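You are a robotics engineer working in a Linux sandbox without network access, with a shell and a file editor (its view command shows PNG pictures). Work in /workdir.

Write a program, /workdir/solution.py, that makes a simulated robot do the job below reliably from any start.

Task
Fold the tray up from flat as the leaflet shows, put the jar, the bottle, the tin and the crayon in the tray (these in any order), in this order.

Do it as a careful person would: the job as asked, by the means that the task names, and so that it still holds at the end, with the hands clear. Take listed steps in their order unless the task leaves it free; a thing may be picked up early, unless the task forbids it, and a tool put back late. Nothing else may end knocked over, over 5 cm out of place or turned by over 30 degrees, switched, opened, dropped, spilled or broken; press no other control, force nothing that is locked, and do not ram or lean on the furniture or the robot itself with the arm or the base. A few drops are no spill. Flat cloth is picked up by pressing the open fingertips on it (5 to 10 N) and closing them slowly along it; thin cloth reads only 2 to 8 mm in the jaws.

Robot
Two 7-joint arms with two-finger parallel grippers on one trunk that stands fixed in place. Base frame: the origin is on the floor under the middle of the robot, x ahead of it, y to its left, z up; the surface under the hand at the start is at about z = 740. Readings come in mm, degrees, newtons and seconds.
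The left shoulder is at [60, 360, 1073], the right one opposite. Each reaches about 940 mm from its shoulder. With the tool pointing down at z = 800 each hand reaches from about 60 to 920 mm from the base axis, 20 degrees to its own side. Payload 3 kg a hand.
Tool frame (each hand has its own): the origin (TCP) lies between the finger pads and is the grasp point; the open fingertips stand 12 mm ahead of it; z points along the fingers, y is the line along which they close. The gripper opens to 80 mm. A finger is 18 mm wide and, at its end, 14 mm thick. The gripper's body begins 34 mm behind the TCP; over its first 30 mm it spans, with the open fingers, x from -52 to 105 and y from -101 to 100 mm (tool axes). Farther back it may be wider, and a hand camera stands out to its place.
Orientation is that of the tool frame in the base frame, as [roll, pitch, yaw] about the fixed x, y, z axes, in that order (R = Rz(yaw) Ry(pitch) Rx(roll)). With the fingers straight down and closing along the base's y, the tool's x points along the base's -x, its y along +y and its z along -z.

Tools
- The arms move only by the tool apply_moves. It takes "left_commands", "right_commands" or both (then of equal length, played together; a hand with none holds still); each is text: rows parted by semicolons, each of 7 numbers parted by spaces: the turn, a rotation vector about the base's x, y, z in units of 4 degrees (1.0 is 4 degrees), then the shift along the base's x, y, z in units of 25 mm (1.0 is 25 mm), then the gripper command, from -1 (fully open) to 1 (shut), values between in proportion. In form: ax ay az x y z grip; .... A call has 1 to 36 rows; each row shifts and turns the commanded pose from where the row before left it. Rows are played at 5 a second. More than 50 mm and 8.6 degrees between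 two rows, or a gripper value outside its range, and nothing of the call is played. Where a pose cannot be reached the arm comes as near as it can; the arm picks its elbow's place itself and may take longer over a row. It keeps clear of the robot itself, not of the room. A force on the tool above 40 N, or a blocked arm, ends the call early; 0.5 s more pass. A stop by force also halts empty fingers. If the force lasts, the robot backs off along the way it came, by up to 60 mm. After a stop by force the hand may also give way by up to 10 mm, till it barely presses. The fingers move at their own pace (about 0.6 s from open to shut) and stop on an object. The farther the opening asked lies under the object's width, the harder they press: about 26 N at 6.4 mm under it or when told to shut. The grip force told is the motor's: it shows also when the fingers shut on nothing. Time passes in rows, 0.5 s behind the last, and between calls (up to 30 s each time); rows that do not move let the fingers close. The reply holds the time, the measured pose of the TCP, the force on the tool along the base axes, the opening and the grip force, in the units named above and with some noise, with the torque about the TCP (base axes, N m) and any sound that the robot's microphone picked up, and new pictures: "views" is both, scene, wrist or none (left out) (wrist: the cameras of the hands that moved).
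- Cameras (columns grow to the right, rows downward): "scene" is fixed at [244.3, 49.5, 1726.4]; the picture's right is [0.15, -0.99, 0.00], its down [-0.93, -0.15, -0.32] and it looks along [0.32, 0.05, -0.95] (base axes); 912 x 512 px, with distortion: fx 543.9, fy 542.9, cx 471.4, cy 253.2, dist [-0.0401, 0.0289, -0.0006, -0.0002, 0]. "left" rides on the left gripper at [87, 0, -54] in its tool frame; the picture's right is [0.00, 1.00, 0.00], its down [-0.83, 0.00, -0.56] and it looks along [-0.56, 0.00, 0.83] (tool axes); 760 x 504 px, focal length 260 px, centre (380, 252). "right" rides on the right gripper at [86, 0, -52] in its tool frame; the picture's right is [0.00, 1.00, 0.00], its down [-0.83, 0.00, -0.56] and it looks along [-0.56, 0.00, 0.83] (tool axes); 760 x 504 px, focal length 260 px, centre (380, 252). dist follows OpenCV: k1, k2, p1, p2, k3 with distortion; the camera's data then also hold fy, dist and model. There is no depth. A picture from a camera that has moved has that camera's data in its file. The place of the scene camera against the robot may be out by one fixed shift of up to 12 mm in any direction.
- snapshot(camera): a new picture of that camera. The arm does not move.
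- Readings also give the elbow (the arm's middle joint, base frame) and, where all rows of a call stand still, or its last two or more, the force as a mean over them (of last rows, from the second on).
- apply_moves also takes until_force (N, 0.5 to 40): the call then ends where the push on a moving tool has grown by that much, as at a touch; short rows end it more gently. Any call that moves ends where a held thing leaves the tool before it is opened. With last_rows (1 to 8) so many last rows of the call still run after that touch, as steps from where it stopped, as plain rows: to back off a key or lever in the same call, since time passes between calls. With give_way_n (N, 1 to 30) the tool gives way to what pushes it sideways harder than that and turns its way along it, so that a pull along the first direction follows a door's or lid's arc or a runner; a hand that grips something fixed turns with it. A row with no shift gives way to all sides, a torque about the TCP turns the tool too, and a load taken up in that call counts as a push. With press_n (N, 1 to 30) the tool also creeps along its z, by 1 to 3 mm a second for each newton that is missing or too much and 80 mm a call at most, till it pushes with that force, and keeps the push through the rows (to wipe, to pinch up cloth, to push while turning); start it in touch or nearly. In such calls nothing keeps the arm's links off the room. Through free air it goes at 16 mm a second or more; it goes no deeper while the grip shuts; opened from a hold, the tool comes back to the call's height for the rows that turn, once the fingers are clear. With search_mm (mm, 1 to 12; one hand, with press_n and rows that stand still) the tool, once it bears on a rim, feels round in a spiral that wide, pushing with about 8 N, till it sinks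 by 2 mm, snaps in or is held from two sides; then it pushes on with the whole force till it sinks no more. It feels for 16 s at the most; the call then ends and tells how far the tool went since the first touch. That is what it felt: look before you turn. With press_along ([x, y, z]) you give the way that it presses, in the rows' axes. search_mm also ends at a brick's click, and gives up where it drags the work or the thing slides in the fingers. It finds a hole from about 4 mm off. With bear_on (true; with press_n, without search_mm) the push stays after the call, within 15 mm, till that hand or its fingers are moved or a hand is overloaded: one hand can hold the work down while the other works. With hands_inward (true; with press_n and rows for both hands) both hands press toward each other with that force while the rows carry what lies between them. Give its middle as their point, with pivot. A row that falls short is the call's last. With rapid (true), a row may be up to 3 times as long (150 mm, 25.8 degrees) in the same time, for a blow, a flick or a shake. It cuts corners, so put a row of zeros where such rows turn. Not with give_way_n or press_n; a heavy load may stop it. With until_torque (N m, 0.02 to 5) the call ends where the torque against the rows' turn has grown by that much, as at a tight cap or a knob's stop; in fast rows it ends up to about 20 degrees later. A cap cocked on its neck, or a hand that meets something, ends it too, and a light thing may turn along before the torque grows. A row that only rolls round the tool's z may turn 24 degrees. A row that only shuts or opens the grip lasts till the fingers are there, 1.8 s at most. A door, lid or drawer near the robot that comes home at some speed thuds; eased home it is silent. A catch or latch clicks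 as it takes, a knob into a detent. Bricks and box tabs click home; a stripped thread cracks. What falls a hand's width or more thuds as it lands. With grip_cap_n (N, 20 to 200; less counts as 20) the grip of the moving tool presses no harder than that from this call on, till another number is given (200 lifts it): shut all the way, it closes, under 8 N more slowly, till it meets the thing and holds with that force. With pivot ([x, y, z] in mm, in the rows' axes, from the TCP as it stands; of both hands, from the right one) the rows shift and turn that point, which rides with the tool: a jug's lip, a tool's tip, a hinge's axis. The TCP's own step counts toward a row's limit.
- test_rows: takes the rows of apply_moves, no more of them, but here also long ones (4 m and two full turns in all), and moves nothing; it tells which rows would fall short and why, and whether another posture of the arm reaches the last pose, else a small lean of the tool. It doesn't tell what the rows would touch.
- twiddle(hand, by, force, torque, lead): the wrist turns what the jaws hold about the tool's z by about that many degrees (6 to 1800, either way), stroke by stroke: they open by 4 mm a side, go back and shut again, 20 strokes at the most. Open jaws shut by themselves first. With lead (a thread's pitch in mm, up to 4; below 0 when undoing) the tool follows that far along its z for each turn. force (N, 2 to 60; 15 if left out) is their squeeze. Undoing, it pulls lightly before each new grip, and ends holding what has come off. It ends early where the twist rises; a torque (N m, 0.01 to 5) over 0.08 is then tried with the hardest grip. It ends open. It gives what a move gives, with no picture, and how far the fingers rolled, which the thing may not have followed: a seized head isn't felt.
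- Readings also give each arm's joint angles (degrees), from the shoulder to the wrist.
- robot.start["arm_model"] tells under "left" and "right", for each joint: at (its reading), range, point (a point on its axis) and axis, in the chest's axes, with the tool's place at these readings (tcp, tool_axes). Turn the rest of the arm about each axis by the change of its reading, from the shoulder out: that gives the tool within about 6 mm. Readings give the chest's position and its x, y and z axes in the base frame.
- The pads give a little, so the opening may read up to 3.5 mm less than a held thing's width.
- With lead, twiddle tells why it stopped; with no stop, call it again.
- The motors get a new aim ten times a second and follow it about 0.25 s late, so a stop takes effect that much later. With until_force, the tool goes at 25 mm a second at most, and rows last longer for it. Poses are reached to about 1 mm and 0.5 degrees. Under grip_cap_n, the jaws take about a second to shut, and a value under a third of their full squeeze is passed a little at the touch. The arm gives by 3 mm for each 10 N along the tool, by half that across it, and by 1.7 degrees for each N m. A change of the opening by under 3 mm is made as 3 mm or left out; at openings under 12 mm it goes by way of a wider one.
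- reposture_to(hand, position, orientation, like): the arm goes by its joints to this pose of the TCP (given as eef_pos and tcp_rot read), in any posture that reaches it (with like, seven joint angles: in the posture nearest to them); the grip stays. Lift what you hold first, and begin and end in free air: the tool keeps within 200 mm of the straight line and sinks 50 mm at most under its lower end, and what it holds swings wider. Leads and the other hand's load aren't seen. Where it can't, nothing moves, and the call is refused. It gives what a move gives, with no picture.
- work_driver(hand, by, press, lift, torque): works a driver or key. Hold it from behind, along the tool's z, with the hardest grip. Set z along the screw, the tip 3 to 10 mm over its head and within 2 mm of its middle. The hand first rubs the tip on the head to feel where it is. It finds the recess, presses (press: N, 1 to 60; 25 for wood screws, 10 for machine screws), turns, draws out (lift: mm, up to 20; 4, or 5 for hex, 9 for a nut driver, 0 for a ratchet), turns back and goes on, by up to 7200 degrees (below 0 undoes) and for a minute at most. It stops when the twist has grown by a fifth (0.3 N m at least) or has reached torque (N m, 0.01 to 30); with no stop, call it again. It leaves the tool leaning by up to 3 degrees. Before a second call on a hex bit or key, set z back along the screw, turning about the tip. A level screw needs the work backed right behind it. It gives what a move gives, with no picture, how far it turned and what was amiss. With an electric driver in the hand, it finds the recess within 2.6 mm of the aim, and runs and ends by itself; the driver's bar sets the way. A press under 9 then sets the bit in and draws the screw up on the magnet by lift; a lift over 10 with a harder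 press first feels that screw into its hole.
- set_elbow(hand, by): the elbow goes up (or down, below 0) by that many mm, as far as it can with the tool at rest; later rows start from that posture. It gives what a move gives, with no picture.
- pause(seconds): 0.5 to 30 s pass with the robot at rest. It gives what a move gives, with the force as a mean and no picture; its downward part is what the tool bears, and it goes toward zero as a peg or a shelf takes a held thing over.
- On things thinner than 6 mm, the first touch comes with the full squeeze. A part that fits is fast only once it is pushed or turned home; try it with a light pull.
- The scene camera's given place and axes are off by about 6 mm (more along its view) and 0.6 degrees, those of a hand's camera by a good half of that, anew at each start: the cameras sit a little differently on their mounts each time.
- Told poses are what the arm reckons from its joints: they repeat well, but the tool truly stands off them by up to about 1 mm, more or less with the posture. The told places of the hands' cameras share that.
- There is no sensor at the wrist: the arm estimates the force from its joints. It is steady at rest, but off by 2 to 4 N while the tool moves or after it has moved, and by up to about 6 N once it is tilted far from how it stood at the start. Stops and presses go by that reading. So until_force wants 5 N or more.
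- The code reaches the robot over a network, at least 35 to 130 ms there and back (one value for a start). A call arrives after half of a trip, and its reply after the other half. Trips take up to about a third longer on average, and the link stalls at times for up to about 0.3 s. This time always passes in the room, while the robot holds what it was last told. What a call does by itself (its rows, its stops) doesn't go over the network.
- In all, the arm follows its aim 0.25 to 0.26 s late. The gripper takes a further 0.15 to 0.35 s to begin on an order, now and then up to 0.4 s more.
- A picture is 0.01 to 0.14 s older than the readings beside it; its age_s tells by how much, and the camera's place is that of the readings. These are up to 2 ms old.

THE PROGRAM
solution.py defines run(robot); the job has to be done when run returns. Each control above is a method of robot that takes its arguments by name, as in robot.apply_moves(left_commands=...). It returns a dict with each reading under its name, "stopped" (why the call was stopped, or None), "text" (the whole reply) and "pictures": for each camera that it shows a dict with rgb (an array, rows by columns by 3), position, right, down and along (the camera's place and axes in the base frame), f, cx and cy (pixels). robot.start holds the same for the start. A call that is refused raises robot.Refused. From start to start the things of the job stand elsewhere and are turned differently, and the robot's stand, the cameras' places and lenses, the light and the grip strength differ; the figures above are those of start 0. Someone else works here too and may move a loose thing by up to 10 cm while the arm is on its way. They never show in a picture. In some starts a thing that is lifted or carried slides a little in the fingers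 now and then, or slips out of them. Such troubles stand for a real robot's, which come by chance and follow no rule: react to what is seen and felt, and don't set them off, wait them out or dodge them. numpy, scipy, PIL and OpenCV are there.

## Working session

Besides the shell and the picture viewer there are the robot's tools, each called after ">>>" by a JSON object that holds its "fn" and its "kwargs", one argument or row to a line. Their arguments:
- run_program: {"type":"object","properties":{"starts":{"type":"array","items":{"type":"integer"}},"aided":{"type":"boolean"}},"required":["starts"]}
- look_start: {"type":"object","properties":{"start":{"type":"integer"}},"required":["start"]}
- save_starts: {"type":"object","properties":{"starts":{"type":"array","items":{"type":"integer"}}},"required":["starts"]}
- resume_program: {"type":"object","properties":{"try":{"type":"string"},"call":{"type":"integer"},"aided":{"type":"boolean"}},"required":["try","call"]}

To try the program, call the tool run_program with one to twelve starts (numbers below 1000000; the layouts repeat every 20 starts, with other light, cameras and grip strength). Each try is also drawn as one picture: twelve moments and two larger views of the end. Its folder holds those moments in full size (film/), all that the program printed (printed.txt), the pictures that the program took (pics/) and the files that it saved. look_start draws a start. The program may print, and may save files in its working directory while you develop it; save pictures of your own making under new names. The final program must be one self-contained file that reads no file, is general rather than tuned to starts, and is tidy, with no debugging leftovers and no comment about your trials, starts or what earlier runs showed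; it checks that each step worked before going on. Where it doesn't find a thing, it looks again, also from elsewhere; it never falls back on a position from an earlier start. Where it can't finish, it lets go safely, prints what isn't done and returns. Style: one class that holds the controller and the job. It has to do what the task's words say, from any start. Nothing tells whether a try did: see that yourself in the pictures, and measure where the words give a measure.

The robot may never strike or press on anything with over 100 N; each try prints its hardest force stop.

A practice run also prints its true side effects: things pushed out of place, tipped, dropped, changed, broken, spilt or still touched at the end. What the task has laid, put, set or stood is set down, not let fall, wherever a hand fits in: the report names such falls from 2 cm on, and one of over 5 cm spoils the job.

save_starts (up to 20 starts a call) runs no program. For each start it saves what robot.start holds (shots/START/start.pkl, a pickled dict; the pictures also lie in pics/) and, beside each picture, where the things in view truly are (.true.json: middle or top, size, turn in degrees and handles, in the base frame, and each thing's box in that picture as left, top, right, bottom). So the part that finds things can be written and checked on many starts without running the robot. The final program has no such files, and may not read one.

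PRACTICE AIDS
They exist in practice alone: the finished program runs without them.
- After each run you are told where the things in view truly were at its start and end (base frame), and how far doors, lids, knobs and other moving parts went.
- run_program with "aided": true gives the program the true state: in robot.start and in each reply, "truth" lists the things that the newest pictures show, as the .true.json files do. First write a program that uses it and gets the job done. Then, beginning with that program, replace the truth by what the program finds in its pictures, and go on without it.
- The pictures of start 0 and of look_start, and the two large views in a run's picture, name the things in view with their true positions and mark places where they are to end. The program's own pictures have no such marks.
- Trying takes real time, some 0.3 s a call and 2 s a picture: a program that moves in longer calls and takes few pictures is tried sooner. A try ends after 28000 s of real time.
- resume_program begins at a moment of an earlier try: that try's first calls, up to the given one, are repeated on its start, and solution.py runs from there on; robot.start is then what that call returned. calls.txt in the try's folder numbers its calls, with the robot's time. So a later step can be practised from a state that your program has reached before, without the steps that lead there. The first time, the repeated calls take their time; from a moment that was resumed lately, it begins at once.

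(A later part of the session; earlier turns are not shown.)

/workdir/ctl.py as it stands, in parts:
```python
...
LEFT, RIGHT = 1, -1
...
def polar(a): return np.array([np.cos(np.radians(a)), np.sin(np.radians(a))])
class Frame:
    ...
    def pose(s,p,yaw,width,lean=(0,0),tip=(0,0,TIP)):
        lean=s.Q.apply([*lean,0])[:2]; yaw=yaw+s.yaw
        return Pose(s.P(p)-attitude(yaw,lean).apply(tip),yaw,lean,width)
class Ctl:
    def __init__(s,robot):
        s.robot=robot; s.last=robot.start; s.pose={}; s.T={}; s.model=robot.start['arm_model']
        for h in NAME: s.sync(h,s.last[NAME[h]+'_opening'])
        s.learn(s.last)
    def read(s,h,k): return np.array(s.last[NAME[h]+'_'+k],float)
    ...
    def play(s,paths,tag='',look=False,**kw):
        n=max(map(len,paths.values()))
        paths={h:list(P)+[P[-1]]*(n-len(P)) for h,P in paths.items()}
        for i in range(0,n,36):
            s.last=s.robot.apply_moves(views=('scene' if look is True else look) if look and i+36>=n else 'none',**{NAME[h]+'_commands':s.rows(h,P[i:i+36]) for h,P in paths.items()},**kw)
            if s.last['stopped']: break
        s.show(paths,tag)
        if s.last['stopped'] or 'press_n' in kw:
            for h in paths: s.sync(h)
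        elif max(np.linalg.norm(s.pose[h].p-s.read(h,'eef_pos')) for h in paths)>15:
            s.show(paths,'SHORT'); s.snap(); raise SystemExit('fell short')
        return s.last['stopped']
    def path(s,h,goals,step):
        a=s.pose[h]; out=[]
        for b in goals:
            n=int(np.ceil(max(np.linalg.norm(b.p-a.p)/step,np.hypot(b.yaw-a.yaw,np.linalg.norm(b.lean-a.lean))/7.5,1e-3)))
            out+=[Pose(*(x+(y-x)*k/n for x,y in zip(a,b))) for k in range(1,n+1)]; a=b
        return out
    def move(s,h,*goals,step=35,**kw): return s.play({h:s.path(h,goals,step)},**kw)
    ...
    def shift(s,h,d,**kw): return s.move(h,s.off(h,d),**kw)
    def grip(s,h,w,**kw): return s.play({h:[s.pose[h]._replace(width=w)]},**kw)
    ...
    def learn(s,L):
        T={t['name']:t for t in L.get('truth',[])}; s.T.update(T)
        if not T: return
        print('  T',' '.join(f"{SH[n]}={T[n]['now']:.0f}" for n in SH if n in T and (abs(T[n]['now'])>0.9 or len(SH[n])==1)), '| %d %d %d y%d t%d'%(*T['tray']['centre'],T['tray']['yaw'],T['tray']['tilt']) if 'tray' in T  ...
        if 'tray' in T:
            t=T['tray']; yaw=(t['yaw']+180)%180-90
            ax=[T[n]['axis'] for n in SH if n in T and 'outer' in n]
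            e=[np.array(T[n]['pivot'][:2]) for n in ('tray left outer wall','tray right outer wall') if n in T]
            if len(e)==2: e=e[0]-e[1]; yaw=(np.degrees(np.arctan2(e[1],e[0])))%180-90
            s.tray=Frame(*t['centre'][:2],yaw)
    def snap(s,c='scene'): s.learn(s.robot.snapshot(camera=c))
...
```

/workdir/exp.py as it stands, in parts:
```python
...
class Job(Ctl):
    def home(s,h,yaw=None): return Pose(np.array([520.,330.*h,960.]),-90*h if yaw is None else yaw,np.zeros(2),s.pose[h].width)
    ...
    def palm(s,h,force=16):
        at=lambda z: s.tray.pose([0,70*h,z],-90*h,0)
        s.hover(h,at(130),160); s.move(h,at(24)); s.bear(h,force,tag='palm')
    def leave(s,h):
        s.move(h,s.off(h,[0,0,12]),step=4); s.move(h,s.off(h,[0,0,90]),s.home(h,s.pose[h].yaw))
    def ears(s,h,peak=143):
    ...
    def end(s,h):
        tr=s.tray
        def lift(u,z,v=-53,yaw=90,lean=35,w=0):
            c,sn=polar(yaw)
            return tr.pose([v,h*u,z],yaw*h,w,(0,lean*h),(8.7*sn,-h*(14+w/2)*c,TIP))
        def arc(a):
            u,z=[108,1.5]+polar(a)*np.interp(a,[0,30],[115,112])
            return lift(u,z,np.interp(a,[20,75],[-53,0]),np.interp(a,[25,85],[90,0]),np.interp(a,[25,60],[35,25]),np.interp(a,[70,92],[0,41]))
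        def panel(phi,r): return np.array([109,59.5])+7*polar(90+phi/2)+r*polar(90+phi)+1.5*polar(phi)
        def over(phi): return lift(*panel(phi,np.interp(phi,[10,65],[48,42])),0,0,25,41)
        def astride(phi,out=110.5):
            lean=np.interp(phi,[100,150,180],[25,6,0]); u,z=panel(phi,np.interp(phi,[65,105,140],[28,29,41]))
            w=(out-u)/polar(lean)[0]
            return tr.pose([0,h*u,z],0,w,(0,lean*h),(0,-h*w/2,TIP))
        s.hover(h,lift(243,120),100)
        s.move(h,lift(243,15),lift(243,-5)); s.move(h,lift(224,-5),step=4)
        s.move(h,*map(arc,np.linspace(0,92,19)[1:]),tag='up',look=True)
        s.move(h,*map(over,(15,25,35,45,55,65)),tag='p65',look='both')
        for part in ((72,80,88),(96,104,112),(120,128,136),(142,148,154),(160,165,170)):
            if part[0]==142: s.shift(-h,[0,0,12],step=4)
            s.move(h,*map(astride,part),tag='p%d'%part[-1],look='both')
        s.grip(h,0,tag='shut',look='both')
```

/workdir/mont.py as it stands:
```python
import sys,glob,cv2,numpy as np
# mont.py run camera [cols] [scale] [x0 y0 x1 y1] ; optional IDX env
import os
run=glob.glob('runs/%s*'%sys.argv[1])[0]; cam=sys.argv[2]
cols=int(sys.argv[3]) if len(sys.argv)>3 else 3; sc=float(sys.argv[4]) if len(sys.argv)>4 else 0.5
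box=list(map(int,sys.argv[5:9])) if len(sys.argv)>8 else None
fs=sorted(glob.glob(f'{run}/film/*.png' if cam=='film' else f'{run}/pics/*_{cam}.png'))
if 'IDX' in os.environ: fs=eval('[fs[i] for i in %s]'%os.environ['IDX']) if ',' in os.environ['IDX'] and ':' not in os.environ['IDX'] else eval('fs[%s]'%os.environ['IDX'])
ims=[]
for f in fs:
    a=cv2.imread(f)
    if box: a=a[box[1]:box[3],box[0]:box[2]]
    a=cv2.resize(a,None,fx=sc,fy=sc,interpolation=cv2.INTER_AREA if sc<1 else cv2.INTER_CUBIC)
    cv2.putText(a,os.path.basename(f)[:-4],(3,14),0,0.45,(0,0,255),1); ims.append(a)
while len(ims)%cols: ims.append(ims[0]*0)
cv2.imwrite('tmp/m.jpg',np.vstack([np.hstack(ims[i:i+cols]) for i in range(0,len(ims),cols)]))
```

>>> {"fn": "resume_program", "kwargs": {
  "try": "031_start0",
  "call": 93,
  "aided": true
}}

```text
start 0: the program ran to its end; ended at 249 s after 11 calls; force stops 0; side effects: touch up right side is still touched; touch up right inner is still touched; touch up front is still touched; touch up back is still touched; picture: runs/032_start0/film.png
truly, at the start (base frame, mm): tray middle [610.0, 150.0, 759.0], turned -90.0 degrees; jar middle [660.0, 481.0, 784.0], turned -46.0 degrees; tray inside top [614.0, 150.0, 761.0], turned -90.0 degrees; bottle middle [771.0, -107.0, 784.0], turned 103.0 degrees; tin middle [570.0, 428.0, 770.0], turned -179.0 degrees; crayon middle [523.0, -148.0, 767.0], turned 35.0 degrees; tray left inner wall middle [610.0, 352.0, 759.0], turned to 0.0 degrees (shut 90.0, open 0.0); tray left wall top middle [610.0, 320.0, 759.0], turned to 0.0 degrees (shut 90.0, open 0.0); tray left front ear middle [516.0, 285.0, 759.0], turned to 0.0 degrees (shut 90.0, open 0.0); tray left outer wall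 middle [610.0, 287.0, 759.0], turned to 0.0 degrees (shut 90.0, open 0.0); tray right inner wall middle [610.0, -52.0, 759.0], turned to 0.0 degrees (shut 90.0, open 0.0); tray left back ear middle [704.0, 285.0, 759.0], turned to 0.0 degrees (shut 90.0, open 0.0); tray right wall top middle [610.0, -20.0, 759.0], turned to 0.0 degrees (shut 90.0, open 0.0); tray right outer wall middle [610.0, 12.0, 759.0], turned to 0.0 degrees (shut 90.0, open 0.0); tray right front ear middle [516.0, 15.0, 759.0], turned to 0.0 degrees (shut 90.0, open 0.0); tray front wall middle [514.0, 150.0, 759.0], turned to 0.0 degrees (shut 90.0, open 0.0)
truly, at the end (base frame, mm): tray middle [503.0, 160.0, 774.0], turned 92.0 degrees; jar middle [660.0, 481.0, 784.0], turned -46.0 degrees; tray inside top [499.0, 160.0, 775.0], turned 92.0 degrees; bottle middle [771.0, -107.0, 784.0], turned 103.0 degrees; crayon middle [360.0, -150.0, 749.0], turned 35.0 degrees; tray right wall top middle [500.0, 265.0, 846.0], turned to 57.9 degrees (shut 90.0, open 0.0); tray right inner wall middle [500.0, 240.0, 830.0], turned to 70.8 degrees (shut 90.0, open 0.0); tray right outer wall middle [500.0, 268.0, 815.0], turned to 83.2 degrees (shut 90.0, open 0.0); tray right back ear middle [460.0, 260.0, 816.0], turned to 88.6 degrees (shut 90.0, open 0.0); tray left outer wall middle [507.0, 23.0, 760.0], turned to 5.1 degrees (shut 90.0, open 0.0); tray left back ear middle [433.0, 21.0, 785.0], turned to -8.4 degrees (shut 90.0, open 0.0); tray left wall top middle [508.0, -9.0, 760.0], turned to 1.3 degrees (shut 90.0, open 0.0); tray left front ear middle [579.0, 26.0, 786.0], turned to -8.1 degrees (shut 90.0, open 0.0); tray back wall middle [434.0, 155.0, 802.0], turned to 84.7 degrees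 (shut 90.0, open 0.0); tray front wall middle [571.0, 159.0, 803.0], turned to 86.0 degrees (shut 90.0, open 0.0); tray left inner wall middle [509.0, -41.0, 760.0], turned to 1.0 degrees (shut 90.0, open 0.0)
truly, parts that move: tray left inner wall turns from 90 (shut) to 0 (open) degrees: 0 at the start, 0 to 1 on the way, 1 at the end; tray left wall top turns from 90 (shut) to 0 (open) degrees: 0 at the start, 0 to 1.3 on the way, 1.3 at the end; tray left front ear turns from 90 (shut) to 0 (open) degrees: 0 at the start, -9.6 to 0 on the way, -8.1 at the end; tray left outer wall turns from 90 (shut) to 0 (open) degrees: 0 at the start, 0 to 5.1 on the way, 5.1 at the end; tray right inner wall turns from 90 (shut) to 0 (open) degrees: 0 at the start, 0 to 110.7 on the way, 70.8 at the end; tray left back ear turns from 90 (shut) to 0 (open) degrees: 0 at the start, -8.4 to 0 on the way, -8.4 at the end; tray right wall top turns from 90 (shut) to 0 (open) degrees: 0 at the start, 0 to 94.3 on the way, 57.9 at the end; tray right outer wall turns from 90 (shut) to 0 (open) degrees: 0 at the start, 0 to 90 on the way, 83.2 at the end
  T F=86 B=85 LF=-10 LB=-8 RB=90 Ro=89 Rt=76 Ri=94 | 503 152 759 y92 t0
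up l 499 254 788.8 e -0.4 0.1 -1.2 F 0 -1 -2 o27.1 j3=24
  T F=86 B=85 LF=-10 LB=-8 RB=89 Ro=88 Rt=75 Ri=84 | 502 157 760 y92 t0
shut l 499 254 788.8 e -0.5 0.1 -1.2 F 0 -2 -1 o9.1 j3=25
  T F=86 B=85 LF=-10 LB=-8 RB=90 Ro=90 Rt=71 Ri=109 | 502 149 760 y91 t0
open l 499 253 789.0 e -0.4 -0.3 -1.0 F 0 -2 -1 o20.2 j3=25
  T F=86 B=85 LF=-10 LB=-8 RB=89 Ro=89 Rt=75 Ri=91 | 502 153 760 y91 t0
shut l 499 253 789.1 e -0.6 -0.2 -0.9 F 0 -2 -1 o9.1 j3=25
  T F=86 B=85 LF=-10 LB=-8 RB=90 Ro=90 Rt=70 Ri=110 | 502 148 760 y91 t0
open l 499 253 789.3 e -0.5 -0.5 -0.7 F 0 -3 -1 o22.3 j3=25
  T F=86 B=85 LF=-10 LB=-8 RB=89 Ro=89 Rt=70 Ri=94 | 502 154 759 y91 t0
shut l 499 253 789.4 e -0.6 -0.4 -0.6 F 0 -2 -0 o9.1 j3=25
  T F=86 B=85 LF=-10 LB=-8 RB=90 Ro=90 Rt=69 Ri=111 | 502 148 759 y91 t0
open l 500 253 789.6 e 0.0 -0.4 -0.4 F 0 -1 0 o22.3 j3=25
  T F=86 B=85 LF=-10 LB=-8 RB=89 Ro=89 Rt=70 Ri=94 | 502 154 759 y91 t0
shut l 500 253 789.6 e 0.0 -0.7 -0.4 F 0 -1 -2 o9.1 j3=25
  T F=86 B=85 LF=-10 LB=-8 RB=90 Ro=90 Rt=70 Ri=110 | 502 148 760 y91 t0
down l 500 253 789.6 e 0.0 -0.7 4.6 F -4 0 13 o9.1 j3=24
  T F=86 B=85 LF=-10 LB=-8 RB=90 Ro=90 Rt=70 Ri=110 | 502 148 759 y91 t0
open l 500 253 789.7 e -0.1 -0.7 4.7 F 0 -1 -2 o30.2 j3=24
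  T F=86 B=85 LF=-10 LB=-8 RB=89 Ro=88 Rt=68 Ri=87 | 502 157 759 y91 t0
away l 500 254 843.6 e -0.2 0.4 -1.4 F -1 -0 -3 o30.5 j3=34
  T F=86 B=85 LF=-8 LB=-8 RB=89 Lo=5 Lt=1 Li=1 Ro=83 Rt=58 Ri=71 | 503 160 774 y92 t7
time_s: 248.6
left_eef_pos: [499.6, 254.0, 843.6]
left_tcp_rot: [180.0, -0.1, -178.7]
left_wrist_force: [-1.1, -0.4, -2.7]
left_wrist_torque: [0.06, -0.17, -0.12]
left_opening: 30.5
left_grasp_force: 1.0
left_joint angles: [-22.8, 12.3, 33.7, 146.1, -16.5, 24.6, 26.8]
left_elbow: [201.8, 370.0, 1366.9]
right_eef_pos: [501.7, 79.5, 789.8]
right_tcp_rot: [-179.9, 0.1, -88.2]
right_wrist_force: [0.6, -1.0, 3.2]
right_wrist_torque: [0.1, -0.07, 0.05]
right_opening: 0.0
right_grasp_force: 20.6
right_joint angles: [-0.2, 52.9, 48.4, 106.1, -54.1, 47.3, -14.8]
right_elbow: [345.0, -299.0, 1220.0]
left joints allow a turn about the tool's z of: [270.0, -100.0]
chest position: [-0.1, -0.0, 1073.2]
chest axes: [[1.0, 0.0, 0.0001], [0.0, 1.0, 0.0], [-0.0001, 0.0, 1.0]]
```

```bash
cd /workdir && tail -13 runs/032_start0/calls.txt | tr '\n' ';' && cat > solution.py <<'E'
import sys; sys.path.insert(0,'/workdir')
from exp import *
def run(robot):
    j=Job(robot); h=LEFT; j.pose[h]=j.pose[h]._replace(width=0)
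    j.grip(h,13.5,look=True,tag='ease')
    j.shift(h,[0,0,-4],step=2,look=True,tag='down')
    j.shift(h,[0,0,-3],step=2,look=True,tag='down')
    j.grip(h,0,look='both',tag='shut')
    j.grip(h,13.5,look=True,tag='ease')
    j.shift(h,[0,0,-3],step=2,look=True,tag='down')
    j.grip(h,0,look='both',tag='shut')
    j.grip(h,40,look='both',tag='open')
    j.shift(h,[0,0,15],look='both',tag='away')
E
```

```text
92 221.4 s apply_moves;93 223.1 s apply_moves;94 224.0 s apply_moves;95 225.4 s apply_moves;96 227.5 s apply_moves;97 228.7 s apply_moves;98 234.4 s apply_moves;99 236.7 s apply_moves;100 242.3 s apply_moves;101 244.0 s apply_moves;102 245.2 s apply_moves;103 246.9 s apply_moves;104 248.6 s apply_moves;
```

>>> {"fn": "resume_program", "kwargs": {
  "try": "032_start0",
  "call": 95,
  "aided": true
}}

```text
start 0: the program ran to its end; ended at 236 s after 9 calls; force stops 0; side effects: none; picture: runs/033_start0/film.png
truly, at the start (base frame, mm): tray middle [610.0, 150.0, 759.0], turned -90.0 degrees; jar middle [660.0, 481.0, 784.0], turned -46.0 degrees; tray inside top [614.0, 150.0, 761.0], turned -90.0 degrees; bottle middle [771.0, -107.0, 784.0], turned 103.0 degrees; tin middle [570.0, 428.0, 770.0], turned -179.0 degrees; crayon middle [523.0, -148.0, 767.0], turned 35.0 degrees; tray left inner wall middle [610.0, 352.0, 759.0], turned to 0.0 degrees (shut 90.0, open 0.0); tray left wall top middle [610.0, 320.0, 759.0], turned to 0.0 degrees (shut 90.0, open 0.0); tray left front ear middle [516.0, 285.0, 759.0], turned to 0.0 degrees (shut 90.0, open 0.0); tray left outer wall middle [610.0, 287.0, 759.0], turned to 0.0 degrees (shut 90.0, open 0.0); tray right inner wall middle [610.0, -52.0, 759.0], turned to 0.0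 degrees (shut 90.0, open 0.0); tray left back ear middle [704.0, 285.0, 759.0], turned to 0.0 degrees (shut 90.0, open 0.0); tray right wall top middle [610.0, -20.0, 759.0], turned to 0.0 degrees (shut 90.0, open 0.0); tray right outer wall middle [610.0, 12.0, 759.0], turned to 0.0 degrees (shut 90.0, open 0.0); tray right front ear middle [516.0, 15.0, 759.0], turned to 0.0 degrees (shut 90.0, open 0.0); tray front wall middle [514.0, 150.0, 759.0], turned to 0.0 degrees (shut 90.0, open 0.0)
truly, at the end (base frame, mm): tray middle [504.0, 148.0, 759.0], turned 92.0 degrees; jar middle [660.0, 481.0, 784.0], turned -46.0 degrees; tray inside top [500.0, 148.0, 761.0], turned 92.0 degrees; bottle middle [771.0, -107.0, 784.0], turned 103.0 degrees; tin middle [360.0, 450.0, 752.0], turned -179.0 degrees; crayon middle [360.0, -150.0, 749.0], turned 35.0 degrees; tray right inner wall middle [501.0, 249.0, 791.0], turned to 104.4 degrees (shut 90.0, open 0.0); tray right outer wall middle [500.0, 256.0, 789.0], turned to 89.7 degrees (shut 90.0, open 0.0); tray right wall top middle [500.0, 253.0, 818.0], turned to 74.6 degrees (shut 90.0, open 0.0); tray right back ear middle [461.0, 252.0, 790.0], turned to 89.6 degrees (shut 90.0, open 0.0); tray left outer wall middle [508.0, 10.0, 760.0], turned to 0.2 degrees (shut 90.0, open 0.0); tray back wall middle [435.0, 146.0, 789.0], turned to 85.3 degrees (shut 90.0, open 0.0); tray left back ear middle [435.0, 11.0, 787.0], turned to -8.4 degrees (shut 90.0, open 0.0); tray front wall middle [572.0, 150.0, 789.0], turned to 86.0 degrees (shut 90.0, open 0.0); tray left front ear middle [581.0, 16.0, 787.0], turned to -9.6 degrees (shut 90.0, open 0.0); tray left wall top middle [509.0, -22.0, 760.0], turned to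 0.0 degrees (shut 90.0, open 0.0)
truly, parts that move: tray left inner wall turns from 90 (shut) to 0 (open) degrees: 0 at the start, 0 to 0 on the way, 0 at the end; tray left wall top turns from 90 (shut) to 0 (open) degrees: 0 at the start, 0 to 0 on the way, 0 at the end; tray left front ear turns from 90 (shut) to 0 (open) degrees: 0 at the start, -9.6 to 0 on the way, -9.6 at the end; tray left outer wall turns from 90 (shut) to 0 (open) degrees: 0 at the start, -0.1 to 0.3 on the way, 0.2 at the end; tray right inner wall turns from 90 (shut) to 0 (open) degrees: 0 at the start, 0 to 109 on the way, 104.4 at the end; tray left back ear turns from 90 (shut) to 0 (open) degrees: 0 at the start, -8.4 to 0 on the way, -8.4 at the end; tray right wall top turns from 90 (shut) to 0 (open) degrees: 0 at the start, 0 to 76 on the way, 74.6 at the end; tray right outer wall turns from 90 (shut) to 0 (open) degrees: 0 at the start, 0 to 90 on the way, 89.7 at the end
  T F=86 B=85 LF=-10 LB=-8 RB=90 Ro=90 Rt=71 Ri=109 | 502 149 760 y91 t0
ease l 500 253 788.9 e 0.1 -0.2 0.1 F 0 -2 -1 o13.2 j3=25
  T F=86 B=85 LF=-10 LB=-8 RB=90 Ro=90 Rt=70 Ri=107 | 502 149 759 y91 t0
down l 500 254 787.2 e 0.2 0.1 2.4 F -1 -2 3 o13.2 j3=24
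  T F=86 B=85 LF=-10 LB=-8 RB=90 Ro=90 Rt=70 Ri=107 | 502 149 759 y91 t0
down l 500 254 787.0 e 0.9 -0.1 5.2 F -2 -0 12 o13.2 j3=24
  T F=86 B=85 LF=-10 LB=-8 RB=90 Ro=90 Rt=70 Ri=106 | 502 149 759 y91 t0
shut l 500 254 787.0 e 1.0 0.3 5.2 F -2 3 12 o9.1 j3=23
  T F=86 B=85 LF=-10 LB=-8 RB=90 Ro=90 Rt=71 Ri=109 | 503 149 759 y92 t0
ease l 500 254 787.2 e 1.0 0.2 5.4 F 0 0 0 o13.2 j3=23
  T F=86 B=85 LF=-10 LB=-8 RB=90 Ro=90 Rt=70 Ri=109 | 503 149 759 y92 t0
down l 500 254 787.0 e 1.1 0.0 8.2 F -4 2 21 o13.2 j3=23
  T F=86 B=85 LF=-10 LB=-8 RB=90 Ro=90 Rt=70 Ri=108 | 503 149 759 y91 t0
shut l 501 253 786.8 e 1.4 -0.2 8.0 F 1 1 17 o9.1 j3=23
  T F=86 B=85 LF=-10 LB=-8 RB=90 Ro=90 Rt=74 Ri=106 | 504 148 760 y92 t0
open l 501 253 786.8 e 1.3 -0.5 8.0 F 0 -1 0 o40.1 j3=23
  T F=86 B=85 LF=-10 LB=-8 RB=90 Ro=90 Rt=75 Ri=104 | 504 148 759 y92 t0
away l 500 254 793.8 e 0.2 0.2 0.0 F -0 -2 -0 o40.1 j3=25
  T F=86 B=85 LF=-10 LB=-8 RB=90 Ro=90 Rt=75 Ri=104 | 504 148 759 y92 t0
```

```bash
cd /workdir && cat > solution.py <<'E'
import sys; sys.path.insert(0,'/workdir')
from exp import *
def run(robot):
    j=Job(robot); h=LEFT
    j.shift(h,[0,0,-7],step=3,tag='down')
    for k in range(5):
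        if j.shift(h,[0,0,-3],step=1.5,look=True,tag='down'): break
    j.shift(h,[0,0,25],look='both',tag='away')
E
```

```text
(no output)
```

>>> {"fn": "resume_program", "kwargs": {
  "try": "033_start0",
  "call": 104,
  "aided": true
}}

```text
start 0: the program ran to its end; ended at 244 s after 7 calls; force stops 0; side effects: none; picture: runs/034_start0/film.png
truly, at the start (base frame, mm): tray middle [610.0, 150.0, 759.0], turned -90.0 degrees; jar middle [660.0, 481.0, 784.0], turned -46.0 degrees; tray inside top [614.0, 150.0, 761.0], turned -90.0 degrees; bottle middle [771.0, -107.0, 784.0], turned 103.0 degrees; tin middle [570.0, 428.0, 770.0], turned -179.0 degrees; crayon middle [523.0, -148.0, 767.0], turned 35.0 degrees; tray left inner wall middle [610.0, 352.0, 759.0], turned to 0.0 degrees (shut 90.0, open 0.0); tray left wall top middle [610.0, 320.0, 759.0], turned to 0.0 degrees (shut 90.0, open 0.0); tray left front ear middle [516.0, 285.0, 759.0], turned to 0.0 degrees (shut 90.0, open 0.0); tray left outer wall middle [610.0, 287.0, 759.0], turned to 0.0 degrees (shut 90.0, open 0.0); tray right inner wall middle [610.0, -52.0, 759.0], turned to 0.0 degrees (shut 90.0, open 0.0); tray left back ear middle [704.0, 285.0, 759.0], turned to 0.0 degrees (shut 90.0, open 0.0); tray right wall top middle [610.0, -20.0, 759.0], turned to 0.0 degrees (shut 90.0, open 0.0); tray right outer wall middle [610.0, 12.0, 759.0], turned to 0.0 degrees (shut 90.0, open 0.0); tray right front ear middle [516.0, 15.0, 759.0], turned to 0.0 degrees (shut 90.0, open 0.0); tray front wall middle [514.0, 150.0, 759.0], turned to 0.0 degrees (shut 90.0, open 0.0)
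truly, at the end (base frame, mm): tray middle [504.0, 149.0, 759.0], turned 92.0 degrees; jar middle [660.0, 481.0, 784.0], turned -46.0 degrees; tray inside top [500.0, 149.0, 761.0], turned 92.0 degrees; bottle middle [771.0, -107.0, 784.0], turned 103.0 degrees; tin middle [360.0, 450.0, 752.0], turned -179.0 degrees; crayon middle [360.0, -150.0, 749.0], turned 35.0 degrees; tray right outer wall middle [501.0, 257.0, 789.0], turned to 89.5 degrees (shut 90.0, open 0.0); tray right inner wall middle [501.0, 250.0, 789.0], turned to 88.9 degrees (shut 90.0, open 0.0); tray right wall top middle [501.0, 254.0, 817.0], turned to 90.4 degrees (shut 90.0, open 0.0); tray right back ear middle [463.0, 253.0, 788.0], turned to 89.6 degrees (shut 90.0, open 0.0); tray left outer wall middle [508.0, 11.0, 759.0], turned to -0.0 degrees (shut 90.0, open 0.0); tray back wall middle [436.0, 147.0, 789.0], turned to 87.9 degrees (shut 90.0, open 0.0); tray left back ear middle [436.0, 12.0, 787.0], turned to -8.4 degrees (shut 90.0, open 0.0); tray front wall middle [571.0, 151.0, 789.0], turned to 87.9 degrees (shut 90.0, open 0.0); tray left front ear middle [580.0, 17.0, 787.0], turned to -9.6 degrees (shut 90.0, open 0.0); tray left wall top middle [509.0, -21.0, 759.0], turned to 0.0 degrees (shut 90.0, open 0.0)
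truly, parts that move: tray left inner wall turns from 90 (shut) to 0 (open) degrees: 0 at the start, 0 to 0 on the way, 0 at the end; tray left wall top turns from 90 (shut) to 0 (open) degrees: 0 at the start, 0 to 0 on the way, 0 at the end; tray left front ear turns from 90 (shut) to 0 (open) degrees: 0 at the start, -9.6 to 0 on the way, -9.6 at the end; tray left outer wall turns from 90 (shut) to 0 (open) degrees: 0 at the start, -0.1 to 0.3 on the way, -0 at the end; tray right inner wall turns from 90 (shut) to 0 (open) degrees: 0 at the start, 0 to 109 on the way, 88.9 at the end; tray left back ear turns from 90 (shut) to 0 (open) degrees: 0 at the start, -8.4 to 0 on the way, -8.4 at the end; tray right wall top turns from 90 (shut) to 0 (open) degrees: 0 at the start, 0 to 91 on the way, 90.4 at the end; tray right outer wall turns from 90 (shut) to 0 (open) degrees: 0 at the start, 0 to 90.4 on the way, 89.5 at the end
  T F=86 B=85 LF=-10 LB=-8 RB=90 Ro=90 Rt=75 Ri=104 | 504 148 759 y92 t0
down l 500 253 787.6 e -0.1 -1.0 0.9 F 0 -1 -1 o40.1 j3=24
down l 500 253 786.1 e 0.0 -0.4 2.4 F 0 -2 2 o40.1 j3=23
    KEY heard click, click
  T F=86 B=85 LF=-10 LB=-8 RB=90 Ro=90 Rt=81 Ri=99 | 504 148 760 y92 t0
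down l 500 253 786.0 e 0.4 -0.6 5.3 F -3 -2 8 o40.1 j3=23
  T F=88 B=88 LF=-10 LB=-8 RB=90 Ro=90 Rt=81 Ri=99 | 504 148 760 y92 t0
down l 500 253 784.9 e 0.6 -1.2 7.2 F -2 -2 14 o40.1 j3=23
  T F=88 B=88 LF=-10 LB=-8 RB=90 Ro=90 Rt=89 Ri=91 | 504 148 759 y92 t0
down l 500 252 784.7 e 0.7 -1.3 10.0 F -4 -2 22 o40.1 j3=22
  T F=88 B=88 LF=-10 LB=-8 RB=90 Ro=90 Rt=90 Ri=90 | 504 148 759 y92 t0
down l 500 252 784.6 e 0.9 -2.0 12.9 F -7 -2 30 o40.1 j3=22
  T F=88 B=88 LF=-10 LB=-8 RB=90 Ro=90 Rt=91 Ri=89 | 504 148 760 y92 t0
away l 499 254 796.8 e -0.2 -0.3 0.1 F -0 -3 -2 o40.1 j3=25
  T F=88 B=88 LF=-10 LB=-8 RB=90 Ro=90 Rt=90 Ri=89 | 504 149 759 y92 t0
```

```bash
cd /workdir
python3 - <<'E'
s=open('/workdir/exp.py').read()
a=s.index("        s.move(h,*map(arc,np.linspace(0,92,19)[1:]),tag='up'")
s=s[:a]+'''        s.move(h,*map(arc,np.linspace(0,92,19)[1:]),tag='up',look=True)
        s.move(h,*map(over,(15,25,35,45,55,65)),*map(astride,range(72,137,8)),tag='p136',look=True)
        s.latch(h)
    def latch(s,h):
        tr=s.tray
        at=lambda u,z,w: tr.pose([0,h*(110.5+u)/2,z],0,w)
        s.move(h,at(72,22,38.5),at(77,18,33.5),step=4)
        s.shift(-h,[0,0,12],step=4)
        s.move(h,at(84,18,26.5),at(91,19,19.5),at(98,19.5,12.5),at(99,19.5,0),tag='pinch',look=True)
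        for _ in range(3):
            if s.read(h,'opening')<11: break
            s.grip(h,24); s.grip(h,0,tag='repinch',look=True)
        for _ in range(3):
            s.grip(h,13.5)
            s.move(h,at(99,9,13.5),step=3,tag='press')
            s.grip(h,0,tag='shut',look=True)
            s.move(h,at(99,7,15),at(99,5,15),tag='ease',look=True)
            if s.clicks>=2: break
            s.move(h,at(99,17,15),step=4)
        s.clicks=0
        s.move(h,at(99,4,30),tag='seat')
        s.move(h,at(99,18,40),at(99,110,40),look=True)
'''
open('/workdir/exp.py','w').write(s)
s=open('/workdir/ctl.py').read()
s=s.replace("s.pose={}; s.T={};","s.pose={}; s.T={}; s.clicks=0;").replace("            if s.last['stopped']: break\n","            s.clicks+=str(s.last.get('heard')).count('click')\n            if s.last['stopped']: break\n")
open('/workdir/ctl.py','w').write(s)
E
cat > solution.py <<'E'
import sys; sys.path.insert(0,'/workdir')
from exp import *
def run(robot):
    j=Job(robot); j.tray=Frame(501.5,149.5,1.3)
    j.leave(LEFT); j.leave(RIGHT); j.snap()
    j.palm(LEFT,14); j.ears(RIGHT,145); j.end(RIGHT)
    j.leave(RIGHT); j.leave(LEFT); j.snap()
    j.palm(RIGHT,14); j.end(LEFT)
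    j.leave(LEFT); j.leave(RIGHT); j.snap()
E
```

```text
(no output)
```

>>> {"fn": "resume_program", "kwargs": {
  "try": "029_start0",
  "call": 76,
  "aided": true
}}

```text
start 0: the program ran to its end; ended at 358 s after 85 calls; force stops 2, the hardest at 48 N; side effects: none; picture: runs/035_start0/film.png
truly, at the start (base frame, mm): tray middle [610.0, 150.0, 759.0], turned -90.0 degrees; jar middle [660.0, 481.0, 784.0], turned -46.0 degrees; tray inside top [614.0, 150.0, 761.0], turned -90.0 degrees; bottle middle [771.0, -107.0, 784.0], turned 103.0 degrees; tin middle [570.0, 428.0, 770.0], turned -179.0 degrees; crayon middle [523.0, -148.0, 767.0], turned 35.0 degrees; tray left inner wall middle [610.0, 352.0, 759.0], turned to 0.0 degrees (shut 90.0, open 0.0); tray left wall top middle [610.0, 320.0, 759.0], turned to 0.0 degrees (shut 90.0, open 0.0); tray left front ear middle [516.0, 285.0, 759.0], turned to 0.0 degrees (shut 90.0, open 0.0); tray left outer wall middle [610.0, 287.0, 759.0], turned to 0.0 degrees (shut 90.0, open 0.0); tray right inner wall middle [610.0, -52.0, 759.0], turned to 0.0 degrees (shut 90.0, open 0.0); tray left back ear middle [704.0, 285.0, 759.0], turned to 0.0 degrees (shut 90.0, open 0.0); tray right wall top middle [610.0, -20.0, 759.0], turned to 0.0 degrees (shut 90.0, open 0.0); tray right outer wall middle [610.0, 12.0, 759.0], turned to 0.0 degrees (shut 90.0, open 0.0); tray right front ear middle [516.0, 15.0, 759.0], turned to 0.0 degrees (shut 90.0, open 0.0); tray front wall middle [514.0, 150.0, 759.0], turned to 0.0 degrees (shut 90.0, open 0.0)
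truly, at the end (base frame, mm): tray middle [500.0, 166.0, 759.0], turned 91.0 degrees; tray inside top [496.0, 166.0, 761.0], turned 91.0 degrees; bottle middle [771.0, -106.0, 784.0], turned 103.0 degrees; tin middle [360.0, 450.0, 752.0], turned -179.0 degrees; crayon middle [360.0, -150.0, 749.0], turned 35.0 degrees; tray right inner wall middle [499.0, 284.0, 823.0], turned to 63.8 degrees (shut 90.0, open 0.0); tray right wall top middle [498.0, 310.0, 809.0], turned to 41.1 degrees (shut 90.0, open 0.0); tray right front ear middle [538.0, 273.0, 790.0], turned to 86.8 degrees (shut 90.0, open 0.0); tray right outer wall middle [499.0, 292.0, 782.0], turned to 51.7 degrees (shut 90.0, open 0.0); tray right back ear middle [459.0, 272.0, 790.0], turned to 87.4 degrees (shut 90.0, open 0.0); tray front wall middle [570.0, 167.0, 789.0], turned to 84.6 degrees (shut 90.0, open 0.0); tray back wall middle [431.0, 165.0, 788.0], turned to 83.7 degrees (shut 90.0, open 0.0); touch-up tray board middle [635.0, 151.0, 749.0], turned -90.0 degrees; tray left front ear middle [541.0, 60.0, 790.0], turned to 87.4 degrees (shut 90.0, open 0.0); tray left back ear middle [462.0, 57.0, 790.0], turned to 83.8 degrees (shut 90.0, open 0.0); tray left inner wall middle [503.0, -36.0, 761.0], turned to 0.8 degrees (shut 90.0, open 0.0)
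truly, parts that move: tray left inner wall turns from 90 (shut) to 0 (open) degrees: 0 at the start, 0 to 0.8 on the way, 0.8 at the end; tray left wall top turns from 90 (shut) to 0 (open) degrees: 0 at the start, 0 to 1 on the way, 1 at the end; tray left front ear turns from 90 (shut) to 0 (open) degrees: 0 at the start, -9.6 to 149.7 on the way, 87.4 at the end; tray left outer wall turns from 90 (shut) to 0 (open) degrees: 0 at the start, 0 to 0.4 on the way, 0.1 at the end; tray right inner wall turns from 90 (shut) to 0 (open) degrees: 0 at the start, 0 to 115.5 on the way, 63.8 at the end; tray left back ear turns from 90 (shut) to 0 (open) degrees: 0 at the start, -8.4 to 144.5 on the way, 83.8 at the end; tray right wall top turns from 90 (shut) to 0 (open) degrees: 0 at the start, 0 to 74 on the way, 41.1 at the end; tray right outer wall turns from 90 (shut) to 0 (open) degrees: 0 at the start, 0 to 90.5 on the way, 51.7 at the end
8 0.2 F 1 -0 3 o14.6 j3=12
  T F=84 B=82 LF=88 LB=85 RF=87 RB=87 | 500 152 759 y91 t0
press r 503 46 779.0 e 0.5 -0.6 -0.6 F 1 1 2 o14.6 j3=12
shut r 503 46 779.0 e 0.4 -0.6 -0.6 F 1 1 2 o2.6 j3=12
  T F=84 B=82 LF=88 LB=88 RF=87 RB=87 | 500 152 759 y91 t0
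ease r 503 45 775.0 e 0.3 -0.9 -0.6 F 1 0 4 o14.6 j3=12
  T F=84 B=82 LF=88 LB=85 RF=87 RB=87 | 500 152 759 y91 t0
press r 503 46 778.8 e 0.8 -0.6 -0.8 F 2 -1 3 o14.6 j3=12
shut r 503 46 778.9 e 0.8 -0.6 -0.7 F 2 -1 3 o2.6 j3=12
  T F=84 B=82 LF=88 LB=88 RF=87 RB=87 | 500 153 759 y91 t0
ease r 503 46 775.2 e 0.6 -0.6 -0.4 F 1 1 2 o14.6 j3=12
  T F=84 B=82 LF=88 LB=85 RF=87 RB=87 | 499 153 759 y91 t0
seat r 503 46 774.4 e 0.8 -0.3 -0.2 F 2 -2 3 o29.8 j3=13
  T F=84 B=82 LF=88 LB=84 RF=87 RB=87 | 500 153 759 y91 t0
  T F=84 B=82 LF=88 LB=84 RF=87 RB=87 | 500 153 759 y91 t0
palm r 502 84 782.7 e 0.1 0.6 6.2 F 0 -1 15 o0.0 j3=48
up l 497 294 868.1 e -0.5 0.5 -0.2 F -1 1 0 o41.0 j3=76
  T F=83 B=83 LF=88 LB=84 RF=89 RB=89 Ro=88 Rt=6 Ri=5 | 501 152 759 y91 t0
p136 l 498 248 801.8 e -0.1 0.4 0.5 F -1 -1 2 o37.9 j3=42
  T F=83 B=83 LF=88 LB=84 RF=90 RB=90 Ro=90 Rt=65 Ri=72 | 501 152 759 y91 t0
pinch l 500 256 790.1 e 0.2 -0.6 0.0 F -0 -2 -1 o9.1 j3=26
  T F=85 B=83 LF=88 LB=84 RF=90 RB=90 Ro=90 Rt=64 Ri=116 | 501 151 760 y91 t0
press l 500 256 787.3 e 0.6 -0.3 7.7 F -6 -2 19 o12.5 j3=24
shut l 500 258 786.8 e 0.9 0.9 7.2 F -4 4 17 o9.1 j3=24
  T F=85 B=84 LF=88 LB=84 RF=90 RB=90 Ro=90 Rt=70 Ri=110 | 501 153 759 y91 t0
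ease l 501 257 786.7 e 1.2 0.5 11.1 F -8 3 30 o15.1 j3=25
  T F=85 B=84 LF=88 LB=84 RF=91 RB=90 Ro=90 Rt=69 Ri=109 | 501 152 759 y91 t0
press l 500 257 786.8 e 0.4 0.4 7.2 F -7 1 18 o13.2 j3=24
shut l 500 258 786.7 e 0.4 1.3 7.1 F -8 3 22 o11.0 j3=24
  T F=85 B=84 LF=88 LB=84 RF=90 RB=90 Ro=90 Rt=70 Ri=107 | 501 154 761 y91 t1
ease l 500 257 786.7 e 0.9 0.2 11.1 F -8 2 29 o14.9 j3=24
  T F=85 B=84 LF=88 LB=84 RF=90 RB=90 Ro=90 Rt=70 Ri=107 | 501 154 759 y91 t0
press l 500 257 786.7 e 0.8 0.4 7.1 F -4 1 19 o13.2 j3=24
shut l 500 258 786.6 e 0.8 1.3 7.0 F -3 3 16 o11.3 j3=24
  T F=85 B=84 LF=88 LB=84 RF=90 RB=90 Ro=90 Rt=70 Ri=107 | 501 154 760 y91 t1
ease l 500 257 786.7 e 0.9 0.5 11.1 F -7 2 29 o15.1 j3=24
  T F=85 B=84 LF=88 LB=84 RF=90 RB=90 Ro=90 Rt=70 Ri=107 | 501 154 759 y91 t0
seat l 500 256 786.5 e 0.7 -0.3 11.9 F -11 1 32 o30.2 j3=24
  T F=85 B=84 LF=87 LB=84 RF=87 RB=87 Lt=1 Ro=52 Rt=41 Ri=64 | 500 166 759 y91 t0
  T F=85 B=84 LF=87 LB=84 RF=87 RB=87 Ro=52 Rt=41 Ri=64 | 500 166 759 y91 t0
```

```bash
cd /workdir && head -24 runs/035_start0/printed.txt; python3 mont.py 035 film 3 0.55
```

```text
  T F=86 B=84 LF=-10 LB=-8 RF=87 RB=87 | 501 150 759 y92 t0
  T F=86 B=84 LF=-10 LB=-8 RF=87 RB=87 | 501 150 759 y92 t0
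palm l 498 220 783.2 e 0.6 -1.5 5.1 F -0 -1 14 o0.0 j3=53
ear r 474 66 798.6 e -0.2 -0.1 0.0 F 3 -3 1 o0.0 j3=47
  T F=86 B=83 LF=-10 LB=144 RF=87 RB=87 | 501 150 759 y92 t0
  T F=86 B=83 LB=84 RF=87 RB=87 | 501 150 759 y92 t0
ear r 533 68 799.3 e -0.5 -0.1 0.7 F -1 -4 1 o0.0 j3=46
  T F=86 B=83 LF=150 LB=84 RF=87 RB=87 | 501 150 759 y92 t0
  T F=86 B=83 LF=88 LB=84 RF=87 RB=87 | 501 150 759 y92 t0
  STOP stopped in row 5 (right hand): the force on the tool passed its limit at 40 N (the reading
  STOP stopped in row 6 (right hand): the force on the tool passed its limit at 48 N (the reading
up r 505 9 867.7 e 0.1 -0.6 -0.6 F 1 -0 3 o41.0 j3=47
  T F=84 B=82 LF=88 LB=84 RF=87 RB=87 | 501 151 759 y92 t0
p136 r 505 54 800.8 e 1.1 -1.0 -0.5 F 1 -0 4 o37.9 j3=21
  T F=84 B=82 LF=88 LB=84 RF=87 RB=87 | 500 151 759 y91 t0
pinch r 503 45 789.3 e 0.5 -0.9 -0.8 F 1 0 1 o2.6 j3=13
  T F=84 B=82 LF=89 LB=89 RF=87 RB=87 | 500 152 760 y91 t0
press r 503 45 779.4 e 0.6 -0.9 -0.2 F 1 -0 2 o13.7 j3=12
shut r 503 45 779.4 e 0.6 -0.9 -0.2 F 1 -0 2 o2.6 j3=12
  T F=84 B=82 LF=89 LB=88 RF=87 RB=87 | 500 152 759 y91 t0
ease r 503 46 775.8 e 0.5 -0.8 0.2 F 1 -0 3 o14.6 j3=12
  T F=84 B=82 LF=88 LB=85 RF=87 RB=87 | 500 152 759 y91 t0
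press r 503 46 779.0 e 0.5 -0.6 -0.6 F 1 1 2 o14.6 j3=12
shut r 503 46 779.0 e 0.4 -0.6 -0.6 F 1 1 2 o2.6 j3=12
```

View /workdir/tmp/m.jpg

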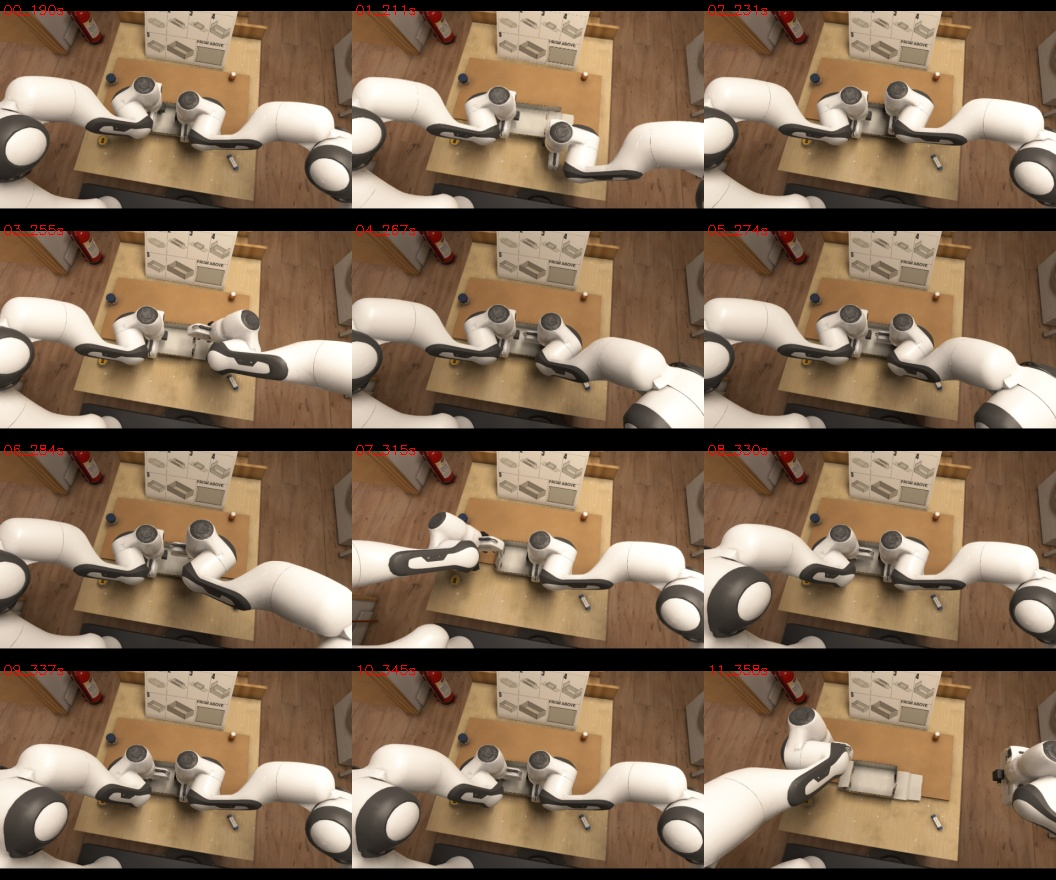

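```bash
cd /workdir && tail -32 runs/035_start0/calls.txt | tr '\n' ';' ; python3 - <<'E'
s=open('/workdir/ctl.py').read()
s=s.replace("        if 'tray' in T:\n            t=T['tray']; yaw","""        for e in ('left','right'):
            n=['tray %s %s'%(e,k) for k in ('outer wall','wall top','inner wall')]
            if all(k in T for k in n) and sum(T[k]['now'] for k in n)>230:
                a=np.cumsum([T[k]['now'] for k in n]); print('     tab',e[0],'u=%.2f z=%.2f'%tuple([108,1.5]+polar(a)@[58,7,58.9]))
        if 'tray' in T:
            t=T['tray']; yaw""")
open('/workdir/ctl.py','w').write(s)
E
cat > solution.py <<'E'
import sys; sys.path.insert(0,'/workdir')
from exp import *
def run(robot):
    j=Job(robot); h=LEFT; j.pose[h]=j.pose[h]._replace(width=0)
    for w in (10,9,10,9.5):
        j.grip(h,w,look=True,tag='w%.1f'%w)
    for k in range(3):
        j.shift(h,[0,0,-3.5],step=2,look=True,tag='down')
    if not j.clicks:
        j.grip(h,0,look=True,tag='shut',grip_cap_n=20)
        j.shift(h,[0,0,-3.5],step=2,look=True,tag='down')
        j.shift(h,[0,0,-2],step=2,look=True,tag='down')
E
```

```text
130 301.1 s apply_moves;131 301.9 s apply_moves;132 305.2 s reposture_to;133 307.0 s apply_moves;134 308.6 s apply_moves;135 315.0 s apply_moves;136 318.7 s apply_moves;137 320.8 s apply_moves;138 322.6 s apply_moves;139 324.8 s apply_moves;140 326.4 s apply_moves;141 327.8 s apply_moves;142 329.5 s apply_moves;143 331.1 s apply_moves;144 333.2 s apply_moves;145 334.4 s apply_moves;146 335.6 s apply_moves;147 336.8 s apply_moves;148 338.4 s apply_moves;149 339.6 s apply_moves;150 340.6 s apply_moves;151 341.9 s apply_moves;152 343.4 s apply_moves;153 344.9 s apply_moves;154 346.9 s apply_moves;155 348.3 s apply_moves;156 350.2 s apply_moves;157 351.4 s apply_moves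;158 353.2 s apply_moves;159 354.5 s apply_moves;160 358.1 s apply_moves;161 358.2 s snapshot;
```

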